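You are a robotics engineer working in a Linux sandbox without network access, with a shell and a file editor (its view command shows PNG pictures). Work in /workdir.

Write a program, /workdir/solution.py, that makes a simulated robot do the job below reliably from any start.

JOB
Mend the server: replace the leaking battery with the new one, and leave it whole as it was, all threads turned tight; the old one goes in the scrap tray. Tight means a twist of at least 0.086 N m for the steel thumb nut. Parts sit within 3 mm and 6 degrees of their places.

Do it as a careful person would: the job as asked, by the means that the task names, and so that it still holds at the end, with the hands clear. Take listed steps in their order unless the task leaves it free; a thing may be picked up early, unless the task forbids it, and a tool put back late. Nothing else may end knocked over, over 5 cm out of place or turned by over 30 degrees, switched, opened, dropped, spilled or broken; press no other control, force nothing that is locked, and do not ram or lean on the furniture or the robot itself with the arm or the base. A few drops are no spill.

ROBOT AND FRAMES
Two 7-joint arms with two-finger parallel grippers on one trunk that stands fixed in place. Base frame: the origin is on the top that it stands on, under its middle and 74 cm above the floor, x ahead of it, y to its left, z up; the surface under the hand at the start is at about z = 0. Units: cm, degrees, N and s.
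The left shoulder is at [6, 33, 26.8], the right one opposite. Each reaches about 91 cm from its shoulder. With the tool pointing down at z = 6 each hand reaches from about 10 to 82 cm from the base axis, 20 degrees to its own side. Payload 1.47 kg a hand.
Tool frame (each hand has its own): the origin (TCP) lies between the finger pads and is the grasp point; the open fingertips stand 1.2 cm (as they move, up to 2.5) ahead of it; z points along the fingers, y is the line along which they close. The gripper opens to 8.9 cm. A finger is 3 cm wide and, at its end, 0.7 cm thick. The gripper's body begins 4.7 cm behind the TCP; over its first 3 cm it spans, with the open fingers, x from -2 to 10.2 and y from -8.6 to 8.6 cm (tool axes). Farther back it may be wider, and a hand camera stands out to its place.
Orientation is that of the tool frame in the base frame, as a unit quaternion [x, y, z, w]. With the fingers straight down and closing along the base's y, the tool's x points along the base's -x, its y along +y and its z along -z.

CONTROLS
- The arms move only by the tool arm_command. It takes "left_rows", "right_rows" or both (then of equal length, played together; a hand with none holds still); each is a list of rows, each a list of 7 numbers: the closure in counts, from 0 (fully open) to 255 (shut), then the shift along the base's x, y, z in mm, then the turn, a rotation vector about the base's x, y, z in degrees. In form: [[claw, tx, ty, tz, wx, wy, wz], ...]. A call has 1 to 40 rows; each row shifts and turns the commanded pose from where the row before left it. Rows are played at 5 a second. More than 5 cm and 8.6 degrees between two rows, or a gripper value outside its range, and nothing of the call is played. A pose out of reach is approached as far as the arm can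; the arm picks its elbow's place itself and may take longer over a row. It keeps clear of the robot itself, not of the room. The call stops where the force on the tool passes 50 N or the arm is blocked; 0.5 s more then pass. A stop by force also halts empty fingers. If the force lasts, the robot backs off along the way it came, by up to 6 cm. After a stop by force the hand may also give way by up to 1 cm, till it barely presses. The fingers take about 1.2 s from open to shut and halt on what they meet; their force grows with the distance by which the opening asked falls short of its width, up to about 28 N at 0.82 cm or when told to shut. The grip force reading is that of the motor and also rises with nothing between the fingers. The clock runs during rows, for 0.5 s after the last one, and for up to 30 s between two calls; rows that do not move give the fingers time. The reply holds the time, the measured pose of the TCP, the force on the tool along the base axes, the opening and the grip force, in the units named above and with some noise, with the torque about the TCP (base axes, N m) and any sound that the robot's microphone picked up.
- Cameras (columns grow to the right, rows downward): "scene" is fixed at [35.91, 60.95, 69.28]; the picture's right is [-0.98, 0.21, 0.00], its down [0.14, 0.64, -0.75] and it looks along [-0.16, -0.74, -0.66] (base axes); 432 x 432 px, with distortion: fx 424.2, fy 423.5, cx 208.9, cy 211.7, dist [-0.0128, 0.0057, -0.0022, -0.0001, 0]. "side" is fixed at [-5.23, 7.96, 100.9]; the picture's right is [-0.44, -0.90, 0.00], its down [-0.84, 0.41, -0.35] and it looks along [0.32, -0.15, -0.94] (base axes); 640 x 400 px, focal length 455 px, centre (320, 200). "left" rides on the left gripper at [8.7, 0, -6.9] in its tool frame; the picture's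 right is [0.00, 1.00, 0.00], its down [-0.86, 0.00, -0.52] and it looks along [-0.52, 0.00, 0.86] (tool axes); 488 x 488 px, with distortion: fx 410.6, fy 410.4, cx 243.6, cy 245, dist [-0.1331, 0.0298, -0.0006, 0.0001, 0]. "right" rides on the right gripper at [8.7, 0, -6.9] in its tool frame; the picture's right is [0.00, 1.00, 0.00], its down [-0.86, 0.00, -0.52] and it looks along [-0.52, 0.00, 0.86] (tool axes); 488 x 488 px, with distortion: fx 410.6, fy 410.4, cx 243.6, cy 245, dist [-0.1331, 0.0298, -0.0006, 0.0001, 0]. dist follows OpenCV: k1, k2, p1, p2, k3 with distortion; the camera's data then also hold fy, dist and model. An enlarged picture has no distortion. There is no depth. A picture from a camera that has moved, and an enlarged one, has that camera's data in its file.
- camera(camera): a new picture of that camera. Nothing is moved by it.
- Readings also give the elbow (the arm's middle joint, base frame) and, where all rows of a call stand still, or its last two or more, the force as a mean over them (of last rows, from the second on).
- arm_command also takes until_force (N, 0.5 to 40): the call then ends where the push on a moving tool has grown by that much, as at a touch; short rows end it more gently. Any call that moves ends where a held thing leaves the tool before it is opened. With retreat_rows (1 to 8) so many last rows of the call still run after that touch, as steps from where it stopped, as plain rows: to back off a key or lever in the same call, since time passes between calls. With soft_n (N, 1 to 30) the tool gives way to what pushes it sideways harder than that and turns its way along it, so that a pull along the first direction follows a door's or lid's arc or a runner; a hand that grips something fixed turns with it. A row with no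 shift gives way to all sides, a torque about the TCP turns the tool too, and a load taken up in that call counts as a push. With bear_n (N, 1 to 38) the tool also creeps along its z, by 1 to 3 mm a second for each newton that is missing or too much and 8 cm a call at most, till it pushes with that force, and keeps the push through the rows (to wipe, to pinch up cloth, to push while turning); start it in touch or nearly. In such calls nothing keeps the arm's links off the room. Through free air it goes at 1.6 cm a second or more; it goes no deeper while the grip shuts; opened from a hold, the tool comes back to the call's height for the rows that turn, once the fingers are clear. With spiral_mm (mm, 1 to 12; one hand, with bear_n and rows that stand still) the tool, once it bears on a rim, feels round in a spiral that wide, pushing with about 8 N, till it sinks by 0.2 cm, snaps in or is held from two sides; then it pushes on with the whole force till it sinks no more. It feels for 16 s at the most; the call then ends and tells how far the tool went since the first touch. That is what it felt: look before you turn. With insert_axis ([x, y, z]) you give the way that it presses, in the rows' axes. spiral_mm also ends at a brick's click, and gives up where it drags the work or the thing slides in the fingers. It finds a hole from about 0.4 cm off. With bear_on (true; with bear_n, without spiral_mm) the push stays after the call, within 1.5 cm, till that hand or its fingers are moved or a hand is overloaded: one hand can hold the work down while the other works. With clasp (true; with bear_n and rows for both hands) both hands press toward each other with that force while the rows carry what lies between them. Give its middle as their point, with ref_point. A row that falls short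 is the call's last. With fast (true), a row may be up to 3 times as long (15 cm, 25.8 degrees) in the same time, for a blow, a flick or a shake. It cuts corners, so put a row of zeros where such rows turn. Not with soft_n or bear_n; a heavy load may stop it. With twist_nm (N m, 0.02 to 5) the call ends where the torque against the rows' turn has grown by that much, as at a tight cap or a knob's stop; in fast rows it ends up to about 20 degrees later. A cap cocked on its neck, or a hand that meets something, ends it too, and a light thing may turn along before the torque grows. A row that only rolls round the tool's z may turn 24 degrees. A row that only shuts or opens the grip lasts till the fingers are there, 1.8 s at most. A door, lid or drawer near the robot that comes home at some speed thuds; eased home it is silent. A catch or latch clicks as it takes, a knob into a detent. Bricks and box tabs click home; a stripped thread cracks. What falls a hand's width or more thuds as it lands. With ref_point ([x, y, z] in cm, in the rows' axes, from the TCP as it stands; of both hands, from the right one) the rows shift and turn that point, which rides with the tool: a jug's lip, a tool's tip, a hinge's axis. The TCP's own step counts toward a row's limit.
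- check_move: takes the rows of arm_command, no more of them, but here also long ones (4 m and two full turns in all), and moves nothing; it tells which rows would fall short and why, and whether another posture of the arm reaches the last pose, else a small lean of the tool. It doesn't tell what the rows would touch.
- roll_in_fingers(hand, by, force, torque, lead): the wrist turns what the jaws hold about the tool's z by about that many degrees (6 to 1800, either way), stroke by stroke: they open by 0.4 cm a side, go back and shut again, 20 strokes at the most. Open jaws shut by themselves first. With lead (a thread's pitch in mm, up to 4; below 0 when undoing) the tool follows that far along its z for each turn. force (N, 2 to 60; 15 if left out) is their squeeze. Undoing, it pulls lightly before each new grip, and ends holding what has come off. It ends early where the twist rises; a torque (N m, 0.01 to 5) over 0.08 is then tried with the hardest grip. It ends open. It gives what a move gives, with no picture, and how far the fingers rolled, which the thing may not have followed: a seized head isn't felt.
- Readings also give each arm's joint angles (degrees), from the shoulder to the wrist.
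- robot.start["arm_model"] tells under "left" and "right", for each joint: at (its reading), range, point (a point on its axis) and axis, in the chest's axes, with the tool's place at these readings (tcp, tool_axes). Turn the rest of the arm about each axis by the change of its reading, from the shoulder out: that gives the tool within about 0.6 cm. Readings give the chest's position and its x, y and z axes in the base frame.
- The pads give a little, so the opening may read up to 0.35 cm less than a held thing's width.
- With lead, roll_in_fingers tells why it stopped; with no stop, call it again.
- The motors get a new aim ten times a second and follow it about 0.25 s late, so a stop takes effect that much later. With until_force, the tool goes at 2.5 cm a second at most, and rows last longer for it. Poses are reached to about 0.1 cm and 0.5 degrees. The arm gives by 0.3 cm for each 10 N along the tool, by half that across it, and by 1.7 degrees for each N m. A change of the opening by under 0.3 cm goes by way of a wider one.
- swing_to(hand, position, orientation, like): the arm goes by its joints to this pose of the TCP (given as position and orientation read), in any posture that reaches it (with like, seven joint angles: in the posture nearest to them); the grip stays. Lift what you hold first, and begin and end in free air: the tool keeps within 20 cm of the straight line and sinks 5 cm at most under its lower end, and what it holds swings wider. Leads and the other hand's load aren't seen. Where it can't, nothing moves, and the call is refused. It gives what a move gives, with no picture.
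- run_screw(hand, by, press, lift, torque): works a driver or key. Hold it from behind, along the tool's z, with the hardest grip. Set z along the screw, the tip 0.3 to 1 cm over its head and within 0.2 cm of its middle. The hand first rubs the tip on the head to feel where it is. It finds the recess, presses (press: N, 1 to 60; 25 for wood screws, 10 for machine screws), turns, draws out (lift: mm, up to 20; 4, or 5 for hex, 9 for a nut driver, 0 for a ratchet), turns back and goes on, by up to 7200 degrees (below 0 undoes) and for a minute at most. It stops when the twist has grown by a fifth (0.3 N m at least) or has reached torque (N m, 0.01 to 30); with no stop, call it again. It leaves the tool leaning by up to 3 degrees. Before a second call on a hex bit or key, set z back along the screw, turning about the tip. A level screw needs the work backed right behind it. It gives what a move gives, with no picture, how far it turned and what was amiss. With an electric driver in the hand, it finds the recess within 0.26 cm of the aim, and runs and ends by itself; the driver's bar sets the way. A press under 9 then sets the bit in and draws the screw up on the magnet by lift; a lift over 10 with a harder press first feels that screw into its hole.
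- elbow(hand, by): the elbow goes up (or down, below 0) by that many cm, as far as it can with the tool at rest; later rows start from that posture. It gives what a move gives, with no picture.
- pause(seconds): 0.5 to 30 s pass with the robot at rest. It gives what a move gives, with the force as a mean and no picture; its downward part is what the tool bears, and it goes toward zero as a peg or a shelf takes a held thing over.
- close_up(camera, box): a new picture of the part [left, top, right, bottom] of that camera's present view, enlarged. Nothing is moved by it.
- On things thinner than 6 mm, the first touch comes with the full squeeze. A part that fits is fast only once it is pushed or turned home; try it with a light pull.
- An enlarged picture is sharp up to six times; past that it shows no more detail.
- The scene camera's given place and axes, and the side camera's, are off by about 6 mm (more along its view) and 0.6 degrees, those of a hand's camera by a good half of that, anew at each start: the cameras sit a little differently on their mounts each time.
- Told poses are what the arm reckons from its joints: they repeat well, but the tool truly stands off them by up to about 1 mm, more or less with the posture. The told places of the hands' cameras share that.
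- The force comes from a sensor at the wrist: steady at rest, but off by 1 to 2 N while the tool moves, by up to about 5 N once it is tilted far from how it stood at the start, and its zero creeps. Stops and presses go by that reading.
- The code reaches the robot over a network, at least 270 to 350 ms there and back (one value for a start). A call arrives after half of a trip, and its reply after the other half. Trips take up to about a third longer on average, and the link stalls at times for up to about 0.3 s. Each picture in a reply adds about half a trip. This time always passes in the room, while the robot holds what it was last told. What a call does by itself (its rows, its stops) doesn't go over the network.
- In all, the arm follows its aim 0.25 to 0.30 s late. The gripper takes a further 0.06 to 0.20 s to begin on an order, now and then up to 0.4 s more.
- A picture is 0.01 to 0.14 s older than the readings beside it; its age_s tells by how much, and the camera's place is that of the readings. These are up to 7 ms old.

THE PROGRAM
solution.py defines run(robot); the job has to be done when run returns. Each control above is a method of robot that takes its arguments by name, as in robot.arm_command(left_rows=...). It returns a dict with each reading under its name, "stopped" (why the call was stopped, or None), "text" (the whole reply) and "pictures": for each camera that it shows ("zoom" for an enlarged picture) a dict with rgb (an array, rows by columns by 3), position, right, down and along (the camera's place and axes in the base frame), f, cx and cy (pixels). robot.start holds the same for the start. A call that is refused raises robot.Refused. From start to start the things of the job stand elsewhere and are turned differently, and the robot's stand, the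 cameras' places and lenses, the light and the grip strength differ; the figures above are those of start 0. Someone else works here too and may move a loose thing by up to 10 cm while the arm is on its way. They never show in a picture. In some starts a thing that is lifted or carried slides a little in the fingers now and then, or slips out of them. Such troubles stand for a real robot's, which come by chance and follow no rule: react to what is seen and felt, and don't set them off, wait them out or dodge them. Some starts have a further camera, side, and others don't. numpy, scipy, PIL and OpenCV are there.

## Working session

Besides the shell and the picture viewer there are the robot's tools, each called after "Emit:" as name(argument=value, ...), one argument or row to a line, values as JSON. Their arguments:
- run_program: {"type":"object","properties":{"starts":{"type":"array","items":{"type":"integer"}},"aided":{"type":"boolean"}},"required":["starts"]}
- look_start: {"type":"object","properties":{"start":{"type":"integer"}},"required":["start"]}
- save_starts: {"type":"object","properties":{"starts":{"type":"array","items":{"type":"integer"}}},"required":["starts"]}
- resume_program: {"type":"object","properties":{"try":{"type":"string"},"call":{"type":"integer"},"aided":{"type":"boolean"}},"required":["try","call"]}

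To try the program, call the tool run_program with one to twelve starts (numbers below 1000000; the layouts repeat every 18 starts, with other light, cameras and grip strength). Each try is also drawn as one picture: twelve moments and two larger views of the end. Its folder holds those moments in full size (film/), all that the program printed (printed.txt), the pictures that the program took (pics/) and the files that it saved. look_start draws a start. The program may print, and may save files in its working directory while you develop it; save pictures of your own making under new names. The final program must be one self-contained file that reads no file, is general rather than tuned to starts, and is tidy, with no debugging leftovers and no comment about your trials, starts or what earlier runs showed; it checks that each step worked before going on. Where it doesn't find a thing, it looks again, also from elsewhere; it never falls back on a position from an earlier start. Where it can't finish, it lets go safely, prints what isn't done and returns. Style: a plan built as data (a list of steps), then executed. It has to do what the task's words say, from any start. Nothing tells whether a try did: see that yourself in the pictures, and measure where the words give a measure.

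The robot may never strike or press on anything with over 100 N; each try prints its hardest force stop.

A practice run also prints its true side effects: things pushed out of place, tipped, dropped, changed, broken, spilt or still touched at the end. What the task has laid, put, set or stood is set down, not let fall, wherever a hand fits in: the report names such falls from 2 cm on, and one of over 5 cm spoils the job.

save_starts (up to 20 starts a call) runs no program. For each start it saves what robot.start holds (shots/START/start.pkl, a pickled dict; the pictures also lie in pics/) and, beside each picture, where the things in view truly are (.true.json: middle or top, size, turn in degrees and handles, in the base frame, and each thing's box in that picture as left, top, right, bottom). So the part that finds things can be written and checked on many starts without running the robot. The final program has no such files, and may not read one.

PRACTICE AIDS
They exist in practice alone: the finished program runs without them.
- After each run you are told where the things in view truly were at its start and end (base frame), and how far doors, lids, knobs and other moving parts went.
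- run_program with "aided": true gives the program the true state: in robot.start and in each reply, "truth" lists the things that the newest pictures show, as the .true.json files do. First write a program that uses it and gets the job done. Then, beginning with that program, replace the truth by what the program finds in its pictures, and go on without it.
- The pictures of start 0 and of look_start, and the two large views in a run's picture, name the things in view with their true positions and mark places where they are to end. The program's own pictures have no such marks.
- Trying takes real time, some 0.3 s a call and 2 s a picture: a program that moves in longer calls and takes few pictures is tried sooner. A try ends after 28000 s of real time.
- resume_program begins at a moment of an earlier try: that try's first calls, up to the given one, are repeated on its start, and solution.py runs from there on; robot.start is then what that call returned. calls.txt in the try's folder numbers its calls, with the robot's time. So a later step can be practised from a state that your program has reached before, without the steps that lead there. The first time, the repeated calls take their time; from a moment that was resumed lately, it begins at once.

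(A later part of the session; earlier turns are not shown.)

```bash
cd /workdir/dev; ls; wc -l src/*.py; cat src/0_head.py src/1_geom.py src/2_shapes.py
```

```text
cal14.pkl
drop1.py
drop2.py
drops.pkl
ed.py
holds.pkl
kin.py
lg.sh
lib0.py
loc.pkl
mk.sh
mont.py
old
probe1.py
rp.py
sh.sh
shim.py
sol.py
src
t1.py
t10.py
t11.py
t12.py
t13.py
t14.py
t15.py
t16.py
t17.py
t18.py
t2.py
t3.py
t4.py
t5.py
t6.py
t7.py
t8.py
t9.py
tz.py
util.py
v0.py
vw.py
   24 src/0_head.py
  114 src/1_geom.py
  326 src/2_shapes.py
  251 src/3_see.py
  116 src/3b_locate.py
  313 src/4_arm.py
  733 src/5_job.py
 1877 total
"""Replace the leaking battery of the server and build the server up again.

The server is a stack of parts on two rods, held down by two thumb nuts. Things are found by
their colours and then measured by laying their outlines on the hand cameras' pictures. PLAN, at
the end of this file, lists the steps; each one checks its result and is tried again if it fails.
Lengths are in cm and angles in degrees; a pose is a 4 x 4 matrix.
"""
import itertools
from collections import namedtuple
from functools import cache, cached_property

import cv2
import numpy as np
from numpy.linalg import inv, norm
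from scipy import ndimage
from scipy.spatial.transform import Rotation

UP = np.array([0.0, 0.0, 1.0])


class Setback(Exception):
    """A step did not work out and has to be tried again."""


# ---------------------------------------------------------------------------- geometry

def frame(rotation=None, origin=(0, 0, 0)):
    pose = np.eye(4)
    pose[:3, 3] = origin
    if rotation is not None:
        pose[:3, :3] = rotation
    return pose


def shift(x=0.0, y=0.0, z=0.0):
    return frame(origin=(x, y, z))


def twist(step):
    """The pose for a shift and a rotation vector, six numbers in all."""
    return frame(cv2.Rodrigues(np.radians(np.asarray(step[3:], float)))[0], step[:3])


def untwist(pose):
    return np.r_[pose[:3, 3], Rotation.from_matrix(pose[:3, :3]).as_rotvec(degrees=True)]


def upright(x, y, z, yaw):
    """A level pose, or a stack of them if arrays are given."""
    cos, sin = np.cos(np.radians(yaw)), np.sin(np.radians(yaw))
    cells = np.broadcast_arrays(cos, -sin, 0, x, sin, cos, 0, y, 0, 0, 1, z, 0, 0, 0, 1)
    return np.stack(cells, -1).reshape(*cells[0].shape, 4, 4)


def spin(yaw):
    return upright(0, 0, 0, yaw)


def hanging(x, y, z, yaw):
    """The tool with its fingers straight down and its camera toward yaw."""
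    return upright(x, y, z, yaw) @ np.diag([1.0, -1.0, -1.0, 1.0])


def apply(poses, points):
    """The points as moved by a pose, or by each of a stack of poses."""
    return np.asarray(points, float) @ poses[..., :3, :3].swapaxes(-1, -2) + poses[..., None, :3, 3]


def yaw_of(poses):
    return np.degrees(np.arctan2(poses[..., 1, 0], poses[..., 0, 0]))


def erect(poses, back=0.0):
    """The tool with its fingers turned straight down about a point that far behind the TCP."""
    x, y, z = np.moveaxis(poses[..., :3, 3] - back * (poses[..., :3, 2] + UP), -1, 0)
    yaw = np.arctan2(poses[..., 1, 0] + poses[..., 0, 1], poses[..., 0, 0] - poses[..., 1, 1])
    return hanging(x, y, z, np.degrees(yaw))


def wrap(angle):
    return (angle + 180) % 360 - 180


def at_height(pose, z):
    return shift(z=z - pose[2, 3]) @ pose


def gap(a, b):
    """Shift and rotation vector, in base axes, that lead from pose a to pose b."""
    return untwist(frame(b[:3, :3] @ a[:3, :3].T, b[:3, 3] - a[:3, 3]))


def stepped(pose, step):
    return frame(twist(step)[:3, :3] @ pose[:3, :3], pose[:3, 3] + step[:3])


def line(*poses, pace=3.5):
    """Poses, a row of an arm's command apart, along straight lines from one pose to the next."""
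    path = []
    for start, end in zip(poses, poses[1:]):
        step = gap(start, end)
        count = int(max(norm(step[:3]) / pace, norm(step[3:]) / 8.2)) + 1
        path += [stepped(start, step * (i + 1) / count) for i in range(count)]
    return path


def near(a, b, distance, angle):
    step = gap(a, b)
    return norm(step[:3]) <= distance and norm(step[3:]) <= angle


def grounded(pose):
    """The pose, set exactly upright on the bench if it is about so."""
    level = upright(*pose[:2, 3], 0, yaw_of(pose))
    return level if near(pose, level, 0.25, 2.5) else pose


def span(low, high, pitch):
    return np.linspace(low, high, int(np.ceil(abs(high - low) / pitch - 1e-6)) + 1)


def around(reach, pitch):
    count = int(np.ceil(reach / pitch - 1e-6))
    return np.arange(-count, count + 1) * pitch


def grid(*axes):
    return np.stack(np.meshgrid(*axes, indexing="ij"), -1).reshape(-1, len(axes)).astype(float)


def sample(image, pixels):
    """The image's values at pixels of any shape, zero outside of it."""
    flat = pixels.reshape(-1, 2).astype(np.float32)
    padded = np.r_[flat, np.zeros((1024 - len(flat) % 1024, 2), np.float32)].reshape(-1, 1024, 2)
    values = cv2.remap(image, padded, None, cv2.INTER_LINEAR).reshape(-1, *image.shape[2:])
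    return values[:len(flat)].reshape(pixels.shape[:-1] + image.shape[2:])


# ---------------------------------------------------------------------------- the things

ROD_X = 5.5
ROD_TOP = 8.7
THREAD_LEAD = 0.08
THREAD_LENGTH = 0.49
THREAD_ANGLE = THREAD_LENGTH / THREAD_LEAD * 360
EDGE_PITCH = 0.25
FINGER_ROOM = 1.4
NUT_WIDTH = 2.15
ALONG_X, ALONG_Z = (0, 0, 90), (90, 0, 0)

Grip = namedtuple("Grip", "pose width cost exact")


class Prism:
    """An upright convex prism.

    One without height is a mark on a top face, such as a hole; with less, on an underside.
    """

    def __init__(self, outline, low, high, weight=1.0, colour=None):
        self.outline, self.low, self.high = np.array(outline, float), low, high
        self.weight, self.colour = weight, colour
        self.corners = np.array([(*corner, z) for corner in self.outline for z in (low, high)])
        sides = np.roll(self.outline, -1, 0) - self.outline
        lengths = norm(sides, axis=1)
        along = np.c_[sides / lengths[:, None], np.zeros(len(sides))]
        out = np.cross(along, UP)
        self.normals = np.r_[out, [UP, -UP]]
        self.offsets = np.r_[(out[:, :2] * self.outline).sum(1), high, -low]
        rims = [(high, UP), (low, -UP)] if high > low else [(high, UP if high == low else -UP)]
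        edges = []
        for i, corner in enumerate(self.outline):
            count = int(np.ceil(lengths[i] / EDGE_PITCH))
            share = weight * np.sqrt(lengths[i] / count / EDGE_PITCH)
            for (z, cap), t in itertools.product(rims, (np.arange(count) + 0.5) / count):
                edges.append([*(corner + t * sides[i]), z, *along[i], *cap,
                              *out[i] * (high > low), share])
            count = int((high - low) / EDGE_PITCH + 0.3)
            for t in (np.arange(count) + 0.5) / max(count, 1):
                edges.append([*corner, low + t * (high - low), *UP, *out[i - 1], *out[i], weight])
        # Each row: a point on an edge, its direction, the normals of its two faces, a weight.
        self.edges = np.array(edges if weight else []).reshape(-1, 13)

    def moved(self, offset):
        return Prism(self.outline + offset[:2], self.low + offset[2], self.high + offset[2],
                     self.weight)

    def depth(self, points):
        """How far inside the prism the points are; negative outside."""
        return (self.offsets - points @ self.normals.T).min(-1)

    def skin(self, pitch):
        """Points on the prism's faces, each with a normal as long as the area that it stands for."""
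        def cells(length):
            count = max(np.ceil(length / pitch), 1)
            return (np.arange(count) + 0.5) / count

        low, size, height = self.outline.min(0), np.ptp(self.outline, axis=0), self.high - self.low
        cap = low + grid(*map(cells, size)) * size
        rows = [[*point, z, *side * UP * size.prod() / len(cap)] for point in cap
                for z, side in [(self.high, 1), (self.low, -1)][:1 + (height > 0)]
                if self.depth(np.r_[point, z]) > -0.01]
        for corner, end, out in zip(self.outline, np.roll(self.outline, -1, 0), self.normals):
            wall = grid(cells(norm(end - corner)), cells(height))
            rows += [[*corner + along * (end - corner), self.low + up * height,
                      *out * norm(end - corner) * height / len(wall)] for along, up in wall if height > 0]
        return np.array(rows)

    def hides(self, points, eye):
        """Which of the points lie behind this prism, as seen from the eye."""
        if self.high <= self.low:
            return np.zeros(len(points), bool)
        room = self.offsets - 0.02 - points @ self.normals.T
        rate = (eye - points) @ self.normals.T
        reach = room / np.where(np.abs(rate) < 1e-9, 1e-9, rate)
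        enter = np.where(rate <= -1e-9, reach, 0).max(1).clip(0)
        leave = np.where(rate > -1e-9, reach, 1).min(1).clip(None, 1)
        return enter < leave


def slab(length, width, low, high, x=0.0, y=0.0, weight=1.0, colour=None):
    corners = np.array([(-1, -1), (1, -1), (1, 1), (-1, 1)]) * (length / 2, width / 2)
    return Prism(corners + (x, y), low, high, weight, colour)


def post(radius, low, high, x=0.0, weight=1.0, colour=None):
    angles = np.linspace(0, 2 * np.pi, 20, endpoint=False)
    return Prism(radius * np.c_[np.cos(angles), np.sin(angles)] + (x, 0), low, high, weight, colour)


def at_rods(radius, low, high, weight=1.0):
    return [post(radius, low, high, x, weight) for x in (-ROD_X, ROD_X)]


def field(length, width, z, hole=(0, 0), x=0.0, y=0.0):
    """Points that fill a level rectangle but for a hole in its middle."""
    pitch = min(0.4, length / 6)
    points = grid(span(-length / 2, length / 2, pitch), span(-width / 2, width / 2, pitch), [z])
    return points[(2 * np.abs(points[:, :2]) >= hole).any(1)] + (x, y, 0)


def inside(bodies, points):
    """How deep the points lie in any of the (pose, prisms) pairs; negative outside."""
    return np.max([prism.depth(local) for pose, prisms in bodies
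                   for local in [apply(inv(pose), points)] for prism in prisms], axis=0)


def fingertip(opening):
    """How far the fingertips stand ahead of the TCP."""
    return np.sqrt(5.5 ** 2 - (opening / 2 - 0.9) ** 2) - 3.0


@cache
def closing_hand(width):
    """Prisms, in the tool's frame, round the room that a hand takes up to close on that width."""
    tip, inner, outer = fingertip(width), width / 2 + 0.3, (width + FINGER_ROOM) / 2
    fingers = [slab(wide, outer + thick - inner, tip - back, tip - front, y=side * (outer + thick + inner) / 2)
               for wide, thick, front, back in ((2.6, 0.9, 0, 2), (3, 1.8, 2, 4.5), (3.6, 3.4, 4.5, 9))
               for side in (-1, 1)]
    return [*fingers, slab(4, 8, -8, -4.7), slab(8, 8, -18, -8), slab(8, 4, -10, -4.7, x=6.5)]


def clash(poses, width, bodies):
    """How deep a hand that closes on that width cuts into (pose, prisms) pairs, at each pose."""
    hand = closing_hand(width)
    own = np.concatenate([prism.edges[::3, :3] for prism in hand])
    theirs = np.concatenate([apply(pose, prism.edges[::2, :3]) for pose, prisms in bodies for prism in prisms])
    return np.maximum(inside(bodies, apply(poses, own)).max(-1),
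                      inside([(np.eye(4), hand)], apply(inv(poses), theirs)).max(-1))


def holds(point, width, turns=(0, 180), cost=0.0):
    """Exact grips from straight above that close on that width, with the fingertips at the point."""
    return [Grip(hanging(*point[:2], point[2] + fingertip(width), turn), width, cost, True) for turn in turns]


def pinches(point, width, turn=(0, 0, 0)):
    """Makeshift grips from all round a line through the point: the y axis, after the given turn."""
    return [Grip(twist([*point, *turn]) @ spin(side) @ twist([0, 0, 0, 0, pitch, 0])
                 @ hanging(along, 0, fingertip(width) - depth, 0), width, 3 + 2 * abs(along), False)
            for side in (0, 180) for pitch in range(0, 360, 30)
            for along, depth in ((0, 0.75), (-0.75, 0.45), (0.75, 0.45))]


class Kind:
    """The build of a thing, in a frame at the middle of its underside.

    patches are (colour, points) pairs to find it by. On its way down into the server it first
    meets its guides at the height entry over its seat. It stays standing after each quarter turn
    about the axis tumble.
    """

    def __init__(self, prisms, patches, grips=(), entry=0.0, tumble=(0, 1, 0)):
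        self.prisms, self.patches, self.entry = prisms, patches, entry
        self.holds = [grip for grip in grips if grip.exact]
        self.pinches = [grip for grip in grips if not grip.exact]
        self.corners = np.concatenate([prism.corners for prism in prisms])
        self.size = np.ptp(self.corners, axis=0)
        self.round = len(prisms[0].outline) > 4
        self.middle = shift(*prisms[0].corners.mean(0))
        self.bulk = grid(*(span(min(ends), max(ends), 2.2) for ends in self.corners.T))
        turned = [twist([0, 0, 0, *np.multiply(tumble, 90 * quarter)]) @ inv(self.middle) for quarter in range(4)]
        self.rests = [shift(z=-apply(pose, self.corners)[:, 2].min()) @ pose for pose in turned]

    @cached_property
    def grips(self):
        """The holds, and those pinches that the thing's own shape leaves room for."""
        return self.holds + [grip for grip in self.pinches
                             if clash(grip.pose, grip.width, [(np.eye(4), self.prisms)]) < -0.05]

    @cached_property
    def skins(self):
        """The coloured faces that no other prism covers, as (colour, skin) pairs."""
        skins = []
        for prism in self.prisms:
            if prism.colour:
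                skin = prism.skin(np.sqrt(self.size[0] * self.size[1:].sum()) / 8)
                outside = skin[:, :3] + 0.05 * skin[:, 3:] / norm(skin[:, 3:], axis=1)[:, None]
                covers = [other.depth(outside) > -0.04 for other in self.prisms if other is not prism]
                skins.append((prism.colour, skin[~np.any(covers, axis=0)]))
        return skins


BATTERY_GRIPS = holds((0, 0, 0.95), 3.7) + pinches((0, 0, 0.95), 3.7) + pinches((0, 0, 0.95), 7, ALONG_X)
BASE = Kind(
    [slab(13.2, 6.4, 0.9, 1), slab(13.2, 6.4, 0, 0.9, weight=0.2),
     *at_rods(0.25, 1, 8.3), *at_rods(0.14, 8.55, ROD_TOP),
     *(slab(7.6, 0.2, 1, 1.65, y=y) for y in (-2.05, 2.05)),
     *(slab(0.2, 4.3, 1, 1.65, x=x) for x in (-3.7, 3.7))],
    [("grey", field(12.6, 5.8, 1, (8.2, 4.9))), ("dark", field(7.5, 4.2, 1.4, (7.3, 4))),
     ("not grey", field(15.6, 8.8, 1, (14, 7.2)))])
OLD_BATTERY = Kind(
    [slab(6.88, 3.62, 0.06, 1.86, colour="olive"),
     slab(5.4, 3.6, 1.9, 1.9, x=-0.7, weight=0, colour="brown"),
     slab(1.4, 3.6, 1.9, 1.9, x=2.7, weight=0, colour="blue")],
    [("blue", field(0.8, 3, 1.9, (9, 1.4), x=2.8)), ("brown", field(4.6, 3, 1.9, x=-0.8)),
     ("not blue", field(9, 5.7, 1.9, (8, 4.7)))],
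    BATTERY_GRIPS, entry=0.7)
NEW_BATTERY = Kind(
    [slab(7, 3.7, 0, 1.88, colour="blue"), slab(4.3, 2.12, 1.9, 1.9, colour="pale")],
    [("blue", field(6.4, 3.1, 1.9, (4.9, 2.7))), ("pale", field(3.6, 1.4, 1.9)),
     ("not blue", field(9, 5.7, 1.9, (8, 4.7)))],
    BATTERY_GRIPS, entry=0.7)
CLAMP = Kind(
    [slab(9.95, 1.8, 2.1, 2.8, colour="orange"),
     *at_rods(0.54, 0, 2.8, 0.5), *at_rods(0.31, 2.8, 2.8),
     *(slab(0.6, 1.8, 0, 2.1, x=x, weight=0.3, colour="orange") for x in (-4.7, 4.7))],
    [("orange", field(11, 1.2, 2.8)), ("not orange", field(14, 4, 2.8, (12.8, 2.8)))],
    holds((0, 0, 2.05), 1.8) + pinches((0, 0, 2.3), 1.8) + pinches((0, 0, 2.45), 0.7, ALONG_Z)
    + pinches((-5.22, 0, 0.8), 1.64, ALONG_X) + pinches((5.22, 0, 0.8), 1.64, ALONG_X),
    entry=7.7, tumble=(1, 0, 0))
MAIN_BOARD = Kind(
    [slab(12.2, 5.6, 0.4, 0.56, colour="green"), *at_rods(0.54, 0, 2.2), *at_rods(0.31, 2.2, 2.2),
     slab(2.95, 3, 0.56, 2, y=0.8, weight=0.5),
     *(slab(1.5, 1.7, 0.56, 1.9, x=x, y=-1.95, weight=0.5) for x in (-3, -1.2, 2.65))],
    [("green", field(11.6, 5, 0.56, (8.2, 9))), ("green", field(8, 2.6, 0.56, (4, 9), y=1.2)),
     ("not green", field(14.6, 8, 0.56, (13, 6.4)))],
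    holds((0, 0.8, 0.8), 3, (-90, 90)) + holds((0, 0, 0.1), 5.6, cost=3) + pinches((0, 0, 0.6), 5.6)
    + pinches((0, 0.8, 1.6), 3, ALONG_X) + pinches((0, 0.8, 1.2), 1.6, ALONG_Z),
    entry=4.9)
DRIVE_BOARD = Kind(
    [slab(12.2, 4, 0.2, 0.36, colour="purple"), *at_rods(0.54, 0, 1.6), *at_rods(0.31, 1.6, 1.6),
     slab(7.2, 2.2, 0.36, 1.33, colour="dark")],
    [("purple", field(11.6, 3.4, 0.36, (7.8, 2.9))), ("dark", field(6.6, 1.6, 1.3)),
     ("not purple", field(14.6, 6.4, 0.36, (13, 4.8)))],
    holds((0, 0, 0.5), 2.2) + pinches((0, 0, 0.3), 4) + pinches((0, 0, 0.77), 1.13, ALONG_Z),
    entry=2.7)
COVER = Kind(
    [slab(13.2, 6.4, 0, 6.8, colour="grey"), slab(3.94, 1.16, 8.75, 9.48, colour="dark"),
     *at_rods(0.31, 6.8, 6.8),
     *(slab(0.55, 1.16, 6.8, 8.75, x=x, weight=0.5) for x in (-1.45, 1.45))],
    [("pale", field(12.4, 5.6, 6.8, (6, 3.6))), ("dark", field(3.2, 0.5, 9.3)),
     ("not pale", field(16, 9.2, 6.8, (14.2, 7.4)))],
    holds((0, 0, 7.8), 1.2) + pinches((0, 0, 8.8), 1.2) + pinches((0, 0, 9), 3.94, ALONG_X)
    + pinches((0, 0, 2), 6.4),
    entry=1.1)
NUT = Kind(
    [post(1.09, 0.3, 1.3, weight=0.5, colour="grey"), post(0.62, 0, 0.3, weight=0.5),
     post(1.09, 1.3, 1.3), post(0.31, 1.3, 1.3, weight=2),
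     post(1.09, 0.3, 0.29), post(0.62, 0, -0.01, weight=0.5), post(0.31, 0, -0.01, weight=2)],
    [("grey", field(1.4, 1.4, 1.3, (0.9, 0.9))), ("dim", field(0.2, 0.2, 1.3)),
     ("not grey", field(3.6, 3.6, 1.3, (2.8, 2.8)))],
    holds((0, 0, 0.32), NUT_WIDTH, range(0, 360, 45)) + pinches((0, 0, 0.65), 1.3, ALONG_Z)
    + [grip for yaw in (0, 45, 90, 135) for grip in pinches((0, 0, 0.8), NUT_WIDTH, (0, 0, yaw))],
    entry=0.9)
TRAY = Kind(
    [slab(12.7, 9.7, 0, 2.9), slab(12.1, 9.1, 2.9, 2.9, weight=0.2)],
    [("red", field(12.2, 9.2, 2.9, (8, 5))), ("not red", field(16, 13, 2.9, (14, 11)))])
TRAY_WALLS = [*(slab(12.7, 0.3, 0, 2.9, y=y) for y in (-4.7, 4.7)),
              *(slab(0.3, 9.7, 0, 2.9, x=x) for x in (-6.2, 6.2)), slab(12.7, 9.7, 0, 0.3)]

# Patches that tell front from back: window and stripe, the side without ports, the longer line.
FRONT_MARKS = {
    COVER: [("dark", grid(span(-3.8, 3.8, 0.4), [-3.2], span(3.6, 4.6, 0.3))),
            ("orange", grid(span(-2, 2, 0.2), [-3.2], (1.6, 1.7, 1.8)))],
    MAIN_BOARD: [("green", field(6.2, 1.0, 1.9, (5, 9), y=1.6))],
    NEW_BATTERY: [("dim", grid([*span(-1.7, -1.1, 0.06), *span(1.1, 1.7, 0.06)],
                               span(-0.65, -0.25, 0.1), [1.9]))],
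}


class Part:
    """A thing of the job. While it sits in the server, its pose follows the server's."""

    def __init__(self, name, kind, seat=None):
        self.name, self.kind, self.seat = name, kind, seat
        self.seated = [prism.moved(seat[:3, 3]) for prism in kind.prisms] if seat is not None else []
        self.place, self.host, self.stack = None, None, []
        self.lost, self.examined, self.undone = False, False, 0.0

    @property
    def pose(self):
        if self.host:
            return self.host.pose @ self.seat @ shift(z=self.undone)
        return self.place

    @property
    def prisms(self):
        return self.kind.prisms + [prism for part in self.stack for prism in part.seated]

    @property
    def height(self):
        return max(prism.high for prism in self.prisms)

    @property
    def body(self):
        return self.pose, TRAY_WALLS if self.kind is TRAY else self.prisms

    @property
    def corners(self):
        return apply(self.pose, np.concatenate([prism.corners for prism in self.prisms]))

    @property
    def middle(self):
        return (self.pose @ self.kind.middle)[:3, 3]

    @property
    def stands(self):
        """Whether it stands upright on the bench."""
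        return not self.lost and grounded(self.pose)[2, 3] == 0

    @property
    def face(self):
        """The kind of the part that shows from above, and its pose in this thing's frame."""
        wide = [part for part in self.stack if part.kind.size[0] > 2 * ROD_X]
        return (wide[-1].kind, wide[-1].seat) if wide else (self.kind, np.eye(4))

    def found(self, pose, before):
        """Note where it is; of its two ways round, that is taken which is closer to the pose before."""
        turned = before is not None and np.trace((inv(before) @ pose)[:2, :2]) < 0
        self.place, self.lost, self.undone = pose @ spin(180 * turned), False, 0.0
        if self.kind.round and abs(pose[2, 2]) < 0.9:
            self.place = pose @ spin(np.degrees(np.arctan2(pose[2, 1], pose[2, 0])))

    def join(self, host):
        self.host = host
        host.stack.append(self)

    def leave(self):
        if self.host:
            self.host.stack.remove(self)
            self.place, self.host, self.examined = self.pose, None, True
```

```bash
cd /workdir/dev; cat src/3_see.py
```

```text
# ---------------------------------------------------------------------------- seeing

FAINT_EDGE = 0.05
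ON_BENCH = (1, 1, 0.03, 0.1, 0.1, 5)
IN_FINGERS = (0.03, 0.03, 0.003, 0.1, 0.03, 0.4)
LEVEL = (1, 1, 1, 0.1, 0.1, 5)
ANY_WAY = (1, 1, 1, 10, 10, 10)
MOUNT_SLACK = (0.4, 0.4, 0.4, 0.4, 0.4, 0.4)

# Colours by greenness, warmth and lightness, all three on a log scale.
COLOURS = {
    "mat": lambda g, w, light: (abs(g - 0.16) < 0.08) & (abs(w - 0.03) < 0.1) & (light > 3.7),
    "wood": lambda g, w, light: (abs(g - 0.115) < 0.065) & (abs(w - 0.31) < 0.15) & (light > 4.2),
    "pale": lambda g, w, light: (abs(g - 0.02) < 0.055) & (abs(w - 0.03) < 0.11) & (light > 4.75),
    "grey": lambda g, w, light: (abs(g - 0.02) < 0.055) & (abs(w - 0.03) < 0.11) & (light > 4.1),
    "dark": lambda g, w, light: light < 4.45,
    "dim": lambda g, w, light: cv2.morphologyEx(light, cv2.MORPH_BLACKHAT, np.ones((21, 21))) > 0.1,
    "purple": lambda g, w, light: (g < -0.07) & (w < 0.08),
    "green": lambda g, w, light: (g > 0.21) & (w < 0.05) & (w > -g),
    "orange": lambda g, w, light: (w > 0.18) & (g < 0.55 * w * w) & (g > -0.28 * w),
    "brown": lambda g, w, light: (w > 0.14) & (g > 0),
    "olive": lambda g, w, light: (w > 0.25) & (g > 0.42 * w) & (light < 4.9),
    "red": lambda g, w, light: (w > 0.22) & (g < -0.22 * w),
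    "blue": lambda g, w, light: (w < -0.11) & (abs(g) < -0.55 * w),
}


class View:
    """One picture with its camera. Screens are clouds of points round what hides a part of it."""

    def __init__(self, picture, mount=np.eye(4)):
        self.rgb = np.asarray(picture["rgb"], np.float32)
        axes = np.array([picture["right"], picture["down"], picture["along"]], float).T
        self.told = frame(Rotation.from_matrix(axes).as_matrix(), picture["position"])
        self.mount = mount
        self.focal = np.array([picture["f"], picture.get("fy", picture["f"])], float)
        self.centre = np.array([picture["cx"], picture["cy"]], float)
        self.lens = np.array(picture.get("dist", np.zeros(5)), float)
        self.clear = np.pad(np.ones(np.subtract(self.rgb.shape[:2], 6), np.float32), 3)

    @property
    def pose(self):
        return self.told @ self.mount

    @cached_property
    def tone(self):
        return np.log(cv2.GaussianBlur(self.rgb, (0, 0), 0.7) + 60)

    @cached_property
    def grain(self):
        """At each pixel, the normal of the edge there with its angle doubled; zero off edges."""
        dx, dy = (cv2.Sobel(self.tone, -1, *order) / 8 for order in ((1, 0), (0, 1)))
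        doubled = np.dstack([(dx * dx - dy * dy).sum(2), 2 * (dx * dy).sum(2)])
        strength = (dx * dx + dy * dy).sum(2, keepdims=True)
        return cv2.GaussianBlur(doubled / (strength + FAINT_EDGE ** 2), (0, 0), 1.2)

    def colour(self, name):
        if name.startswith("not "):
            return 1 - self.colour(name[4:])
        red, green, blue = cv2.split(np.log(cv2.GaussianBlur(self.rgb, (0, 0), 1.2) + 10))
        mask = COLOURS[name](green - (red + blue) / 2, (red - blue) / 2, (red + green + blue) / 3)
        return mask.astype(np.float32)

    def project(self, points, pose=None):
        pose = self.pose if pose is None else pose
        local = (points - pose[:3, 3]) @ pose[:3, :3]
        depth = np.maximum(local[..., 2], 1e-3)
        x, y = (local[..., 0] / depth).clip(-9, 9), (local[..., 1] / depth).clip(-9, 9)
        k1, k2, p1, p2, k3 = self.lens
        r2 = np.minimum(x * x + y * y, 1.2)
        radial = 1 + r2 * (k1 + r2 * (k2 + r2 * k3))
        bent = np.stack([x * radial + 2 * p1 * x * y + p2 * (r2 + 2 * x * x),
                         y * radial + 2 * p2 * x * y + p1 * (r2 + 2 * y * y)], -1)
        return self.centre + self.focal * bent

    def mask(self, corners, margin):
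        """Rule out the pixels covered by a convex body right in front of the camera."""
        hull = cv2.convexHull(self.project(corners).round().astype(np.int32))
        cv2.fillConvexPoly(self.clear, hull, 0)
        cv2.polylines(self.clear, [hull], True, 0, 2 * margin)

    def shows(self, points, bodies=()):
        """Which points are in the picture and behind none of the (pose, prisms) pairs."""
        shown = sample(self.clear, self.project(points)) > 0.99
        for pose, prisms in bodies:
            local, eye = apply(inv(pose), points), (inv(pose) @ self.pose)[:3, 3]
            for prism in prisms:
                shown[shown] = ~prism.hides(local[shown], eye)
        return shown

    def outline(self, pose, prisms, others=()):
        """Points on a shape's outlines (in its frame), their weights, pixels and normals."""
        edges = np.concatenate([prism.edges for prism in prisms])
        sight = (inv(pose) @ self.pose)[:3, 3] - edges[:, :3]
        sight /= norm(sight, axis=1)[:, None]
        turning = ((sight * edges[:, 6:9]).sum(1) > 0) != ((sight * edges[:, 9:12]).sum(1) > 0)
        edges = edges[turning & (np.abs((sight * edges[:, 3:6]).sum(1)) < 0.96)]
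        edges = edges[self.shows(apply(pose, edges[:, :3]), [(pose, prisms), *others])]
        pixels = self.project(apply(pose, edges[:, :3]))
        along = self.project(apply(pose, edges[:, :3] + 0.01 * edges[:, 3:6])) - pixels
        along /= norm(along, axis=1)[:, None] + 1e-12
        return edges[:, :3], edges[:, 12], pixels, along[:, ::-1] * (1, -1)

    def nearest_edges(self, pixels, normals, reach):
        """For each pixel, the likeliest edge along its normal, and how clear that edge is."""
        offsets = around(reach + 1.5, 0.5)
        line = pixels[:, None] + offsets[:, None] * normals[:, None]
        line = line.clip(2, np.array(self.rgb.shape[1::-1]) - 3.0)
        sideways = (normals[:, ::-1] * (1, -1))[:, None]
        profile = sum(sample(self.tone, line + step * sideways) for step in (-1.3, 0, 1.3)) / 3
        slope = norm(profile[:, 2:] - profile[:, :-2], axis=2)
        before, here, after, offsets = slope[:, :-2], slope[:, 1:-1], slope[:, 2:], offsets[2:-2]
        clarity = ((here >= before) & (here > after)) * here ** 2 / (here ** 2 + FAINT_EDGE ** 2)
        best = (clarity * here ** 0.3 * np.exp(-1.5 * (offsets / reach) ** 2)).argmax(1)
        at = np.arange(len(best)), best
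        bend = np.minimum(before[at] - 2 * here[at] + after[at], -1e-9)
        offset = offsets[best] + (0.25 * (before[at] - after[at]) / bend).clip(-0.25, 0.25)
        return pixels + offset[:, None] * normals, clarity[at]


def sightings(views, thing, centre, radius):
    """Upright poses near the centre at which the views show the thing's colours, best first."""
    kind, seat = thing.face
    pitch = min(0.5, kind.size[0] / 12)
    steps = around(radius + kind.size[0], pitch)
    plane = grid(steps + centre[0], steps + centre[1], [seat[2, 3]]).reshape(len(steps), -1, 3)
    charts = []
    for colour, points in kind.patches:
        hits, looks = 0, 1e-3
        for view in views:
            layers = np.dstack([view.colour(colour) * view.clear, view.clear])
            seen = sample(layers, view.project(plane + UP * points[0, 2]))
            hits, looks = hits + seen[..., 0], looks + seen[..., 1]
        charts.append(hits / looks)
    best, best_yaw = np.zeros(plane.shape[:2]), np.zeros(plane.shape[:2])
    for yaw in [0] if kind.round else range(0, 360, 6):
        score = 1
        for chart, (_, points) in zip(charts, kind.patches):
            cells = np.round(apply(spin(yaw), points)[:, :2] / pitch).astype(int)
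            half = np.abs(cells).max()
            kernel = np.zeros((2 * half + 1, 2 * half + 1), np.float32)
            np.add.at(kernel, tuple((cells + half).T), 1 / len(cells))
            score = score * cv2.filter2D(chart, -1, kernel, borderType=cv2.BORDER_CONSTANT)
        best_yaw[score > best] = yaw
        best = np.maximum(best, score)
    peaks = np.argwhere((best == ndimage.maximum_filter(best, 13)) & (best > 0.06))
    peaks = sorted(map(tuple, peaks), key=lambda cell: -best[cell])
    return [upright(*plane[cell][:2], 0, best_yaw[cell]) for cell in peaks]


def best_trial(views, prisms, pose, trials, others=()):
    """Of some trial poses close to the given one, that which has most edges under its outlines."""
    trials, score = np.array(trials), 0
    for view in views:
        points, weights, _, normals = view.outline(pose, prisms, others)
        x, y = normals.T
        grain = sample(view.grain, view.project(apply(trials, points)))
        score = score + (grain * np.c_[x * x - y * y, 2 * x * y]).sum(2) @ weights
    return trials[score.argmax()]


def fit(views, prisms, pose, slack, others=(), pivot=np.eye(4), reaches=(5, 4, 3, 2, 2)):
    """Lay a shape's outlines on the edges in the views; gives its pose and the share that agrees.

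    slack is how far each of the six freedoms about the pivot may stray. With six more numbers,
    the mount of the views' camera is solved for as well.
    """
    home, unpivot, slack = pose @ pivot, inv(pivot), np.array(slack, float)
    state = np.r_[np.zeros(6), untwist(views[0].mount)][:len(slack)]

    def placed(trial):
        for view in views if len(trial) > 6 else ():
            view.mount = twist(trial[6:])
        return home @ twist(trial[:6]) @ unpivot

    def misses(trial_pose):
        return np.concatenate([((view.project(apply(trial_pose, points)) - found) * normals).sum(1)
                               for view, points, found, normals in matches])

    for reach in reaches:
        matches, weights, clarity = [], [], []
        for view in views:
            points, weight, pixels, normals = view.outline(pose, prisms, others)
            found, clear = view.nearest_edges(pixels, normals, reach)
            matches.append((view, points, found, normals))
            weights, clarity = np.r_[weights, weight], np.r_[clarity, clear]
        if len(weights) < 20:
            return pose, 0.0
        miss = misses(pose)
        rates = np.array([misses(placed(state + nudge)) - miss
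                          for nudge in np.eye(len(state)) * 1e-3]).T / 1e-3
        change = np.zeros(len(state))
        for tolerance in (0.6 * reach, 0.4 * reach, 0.3 * reach, 0.3 * reach):
            trust = weights * clarity / (1 + ((miss + rates @ change) / tolerance) ** 2) ** 2
            change = -np.linalg.solve(rates.T * trust @ rates + np.diag(slack ** -2.0),
                                      rates.T @ (trust * miss) + state / slack ** 2)
        state = state + change
        pose = placed(state)
    agreement = np.sqrt(clarity) * np.exp(-((miss + rates @ change) / 1.3) ** 2)
    bearing = weights * rates[:, :2].T ** 2
    return pose, (bearing @ agreement / bearing.sum(1)).min()


def match(views, thing, pose, reach, slack=ON_BENCH):
    """The exact pose of a thing that stands about there, and the share of it that agrees."""
    pitch = 3.5 * min(norm(view.pose[:3, 3] - pose[:3, 3]) / view.focal[0] for view in views)
    turns = [0] if thing.kind.round else around(6, np.degrees(2 * pitch / thing.kind.size[0]))
    nudges = grid(around(reach, pitch), around(reach, pitch), [0], turns)
    pose = grounded(pose)
    level = frame(pose[:3, :3].T) @ spin(yaw_of(pose))
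    pose = best_trial(views, thing.prisms, pose, pose @ level @ upright(*nudges.T) @ inv(level))
    return fit(views, thing.prisms, pose, slack, pivot=level)


def colour_share(views, thing, pose, patch, unseen):
    """How much of a patch on a thing at this pose has its colour; unseen if it is out of sight."""
    colour, points = patch
    points, bodies = apply(pose @ thing.face[1], points), [(pose, thing.prisms)]
    seen = np.concatenate([sample(view.colour(colour), view.project(points[view.shows(points, bodies)]))
                           for view in views])
    return seen.mean() if len(seen) > len(points) / 6 else unseen


def likeness(views, thing, pose):
    return colour_share(views, thing, pose, thing.face[0].patches[0], 0.0) if pose[2, 2] > 0.95 else 1.0


class Imprint:
    """How a thing looks in the fingers: the grain at points strewn about its visible edges."""

    def __init__(self, view, pose, prisms):
        random = np.random.default_rng(0)
        points = np.concatenate([prism.edges[:, :3] for prism in prisms])
        points = points[view.shows(apply(pose, points), [(pose, prisms)])]
        points = np.resize(random.permutation(points), (1200, 3)) + random.normal(0, 0.07, (1200, 3))
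        self.points = points[view.shows(apply(pose, points))]
        self.grain = sample(view.grain, view.project(apply(pose, self.points)))

    def mismatch(self, view, poses):
        grain = sample(view.grain, view.project(apply(poses, self.points)))
        return ((grain - self.grain) ** 2).sum((1, 2)) / ((grain ** 2 + self.grain ** 2).sum((1, 2)) + 1)


def settle_facing(views, thing):
    """Tell front from back in close views of a thing, unless that is known already."""
    if not thing.examined and thing.pose[2, 2] > 0.7:
        thing.place = max(thing.place, thing.place @ spin(180), key=lambda pose: sum(
            colour_share(views, thing, pose, mark, 0.35) for mark in FRONT_MARKS.get(thing.face[0], ())))
        thing.examined = True
```

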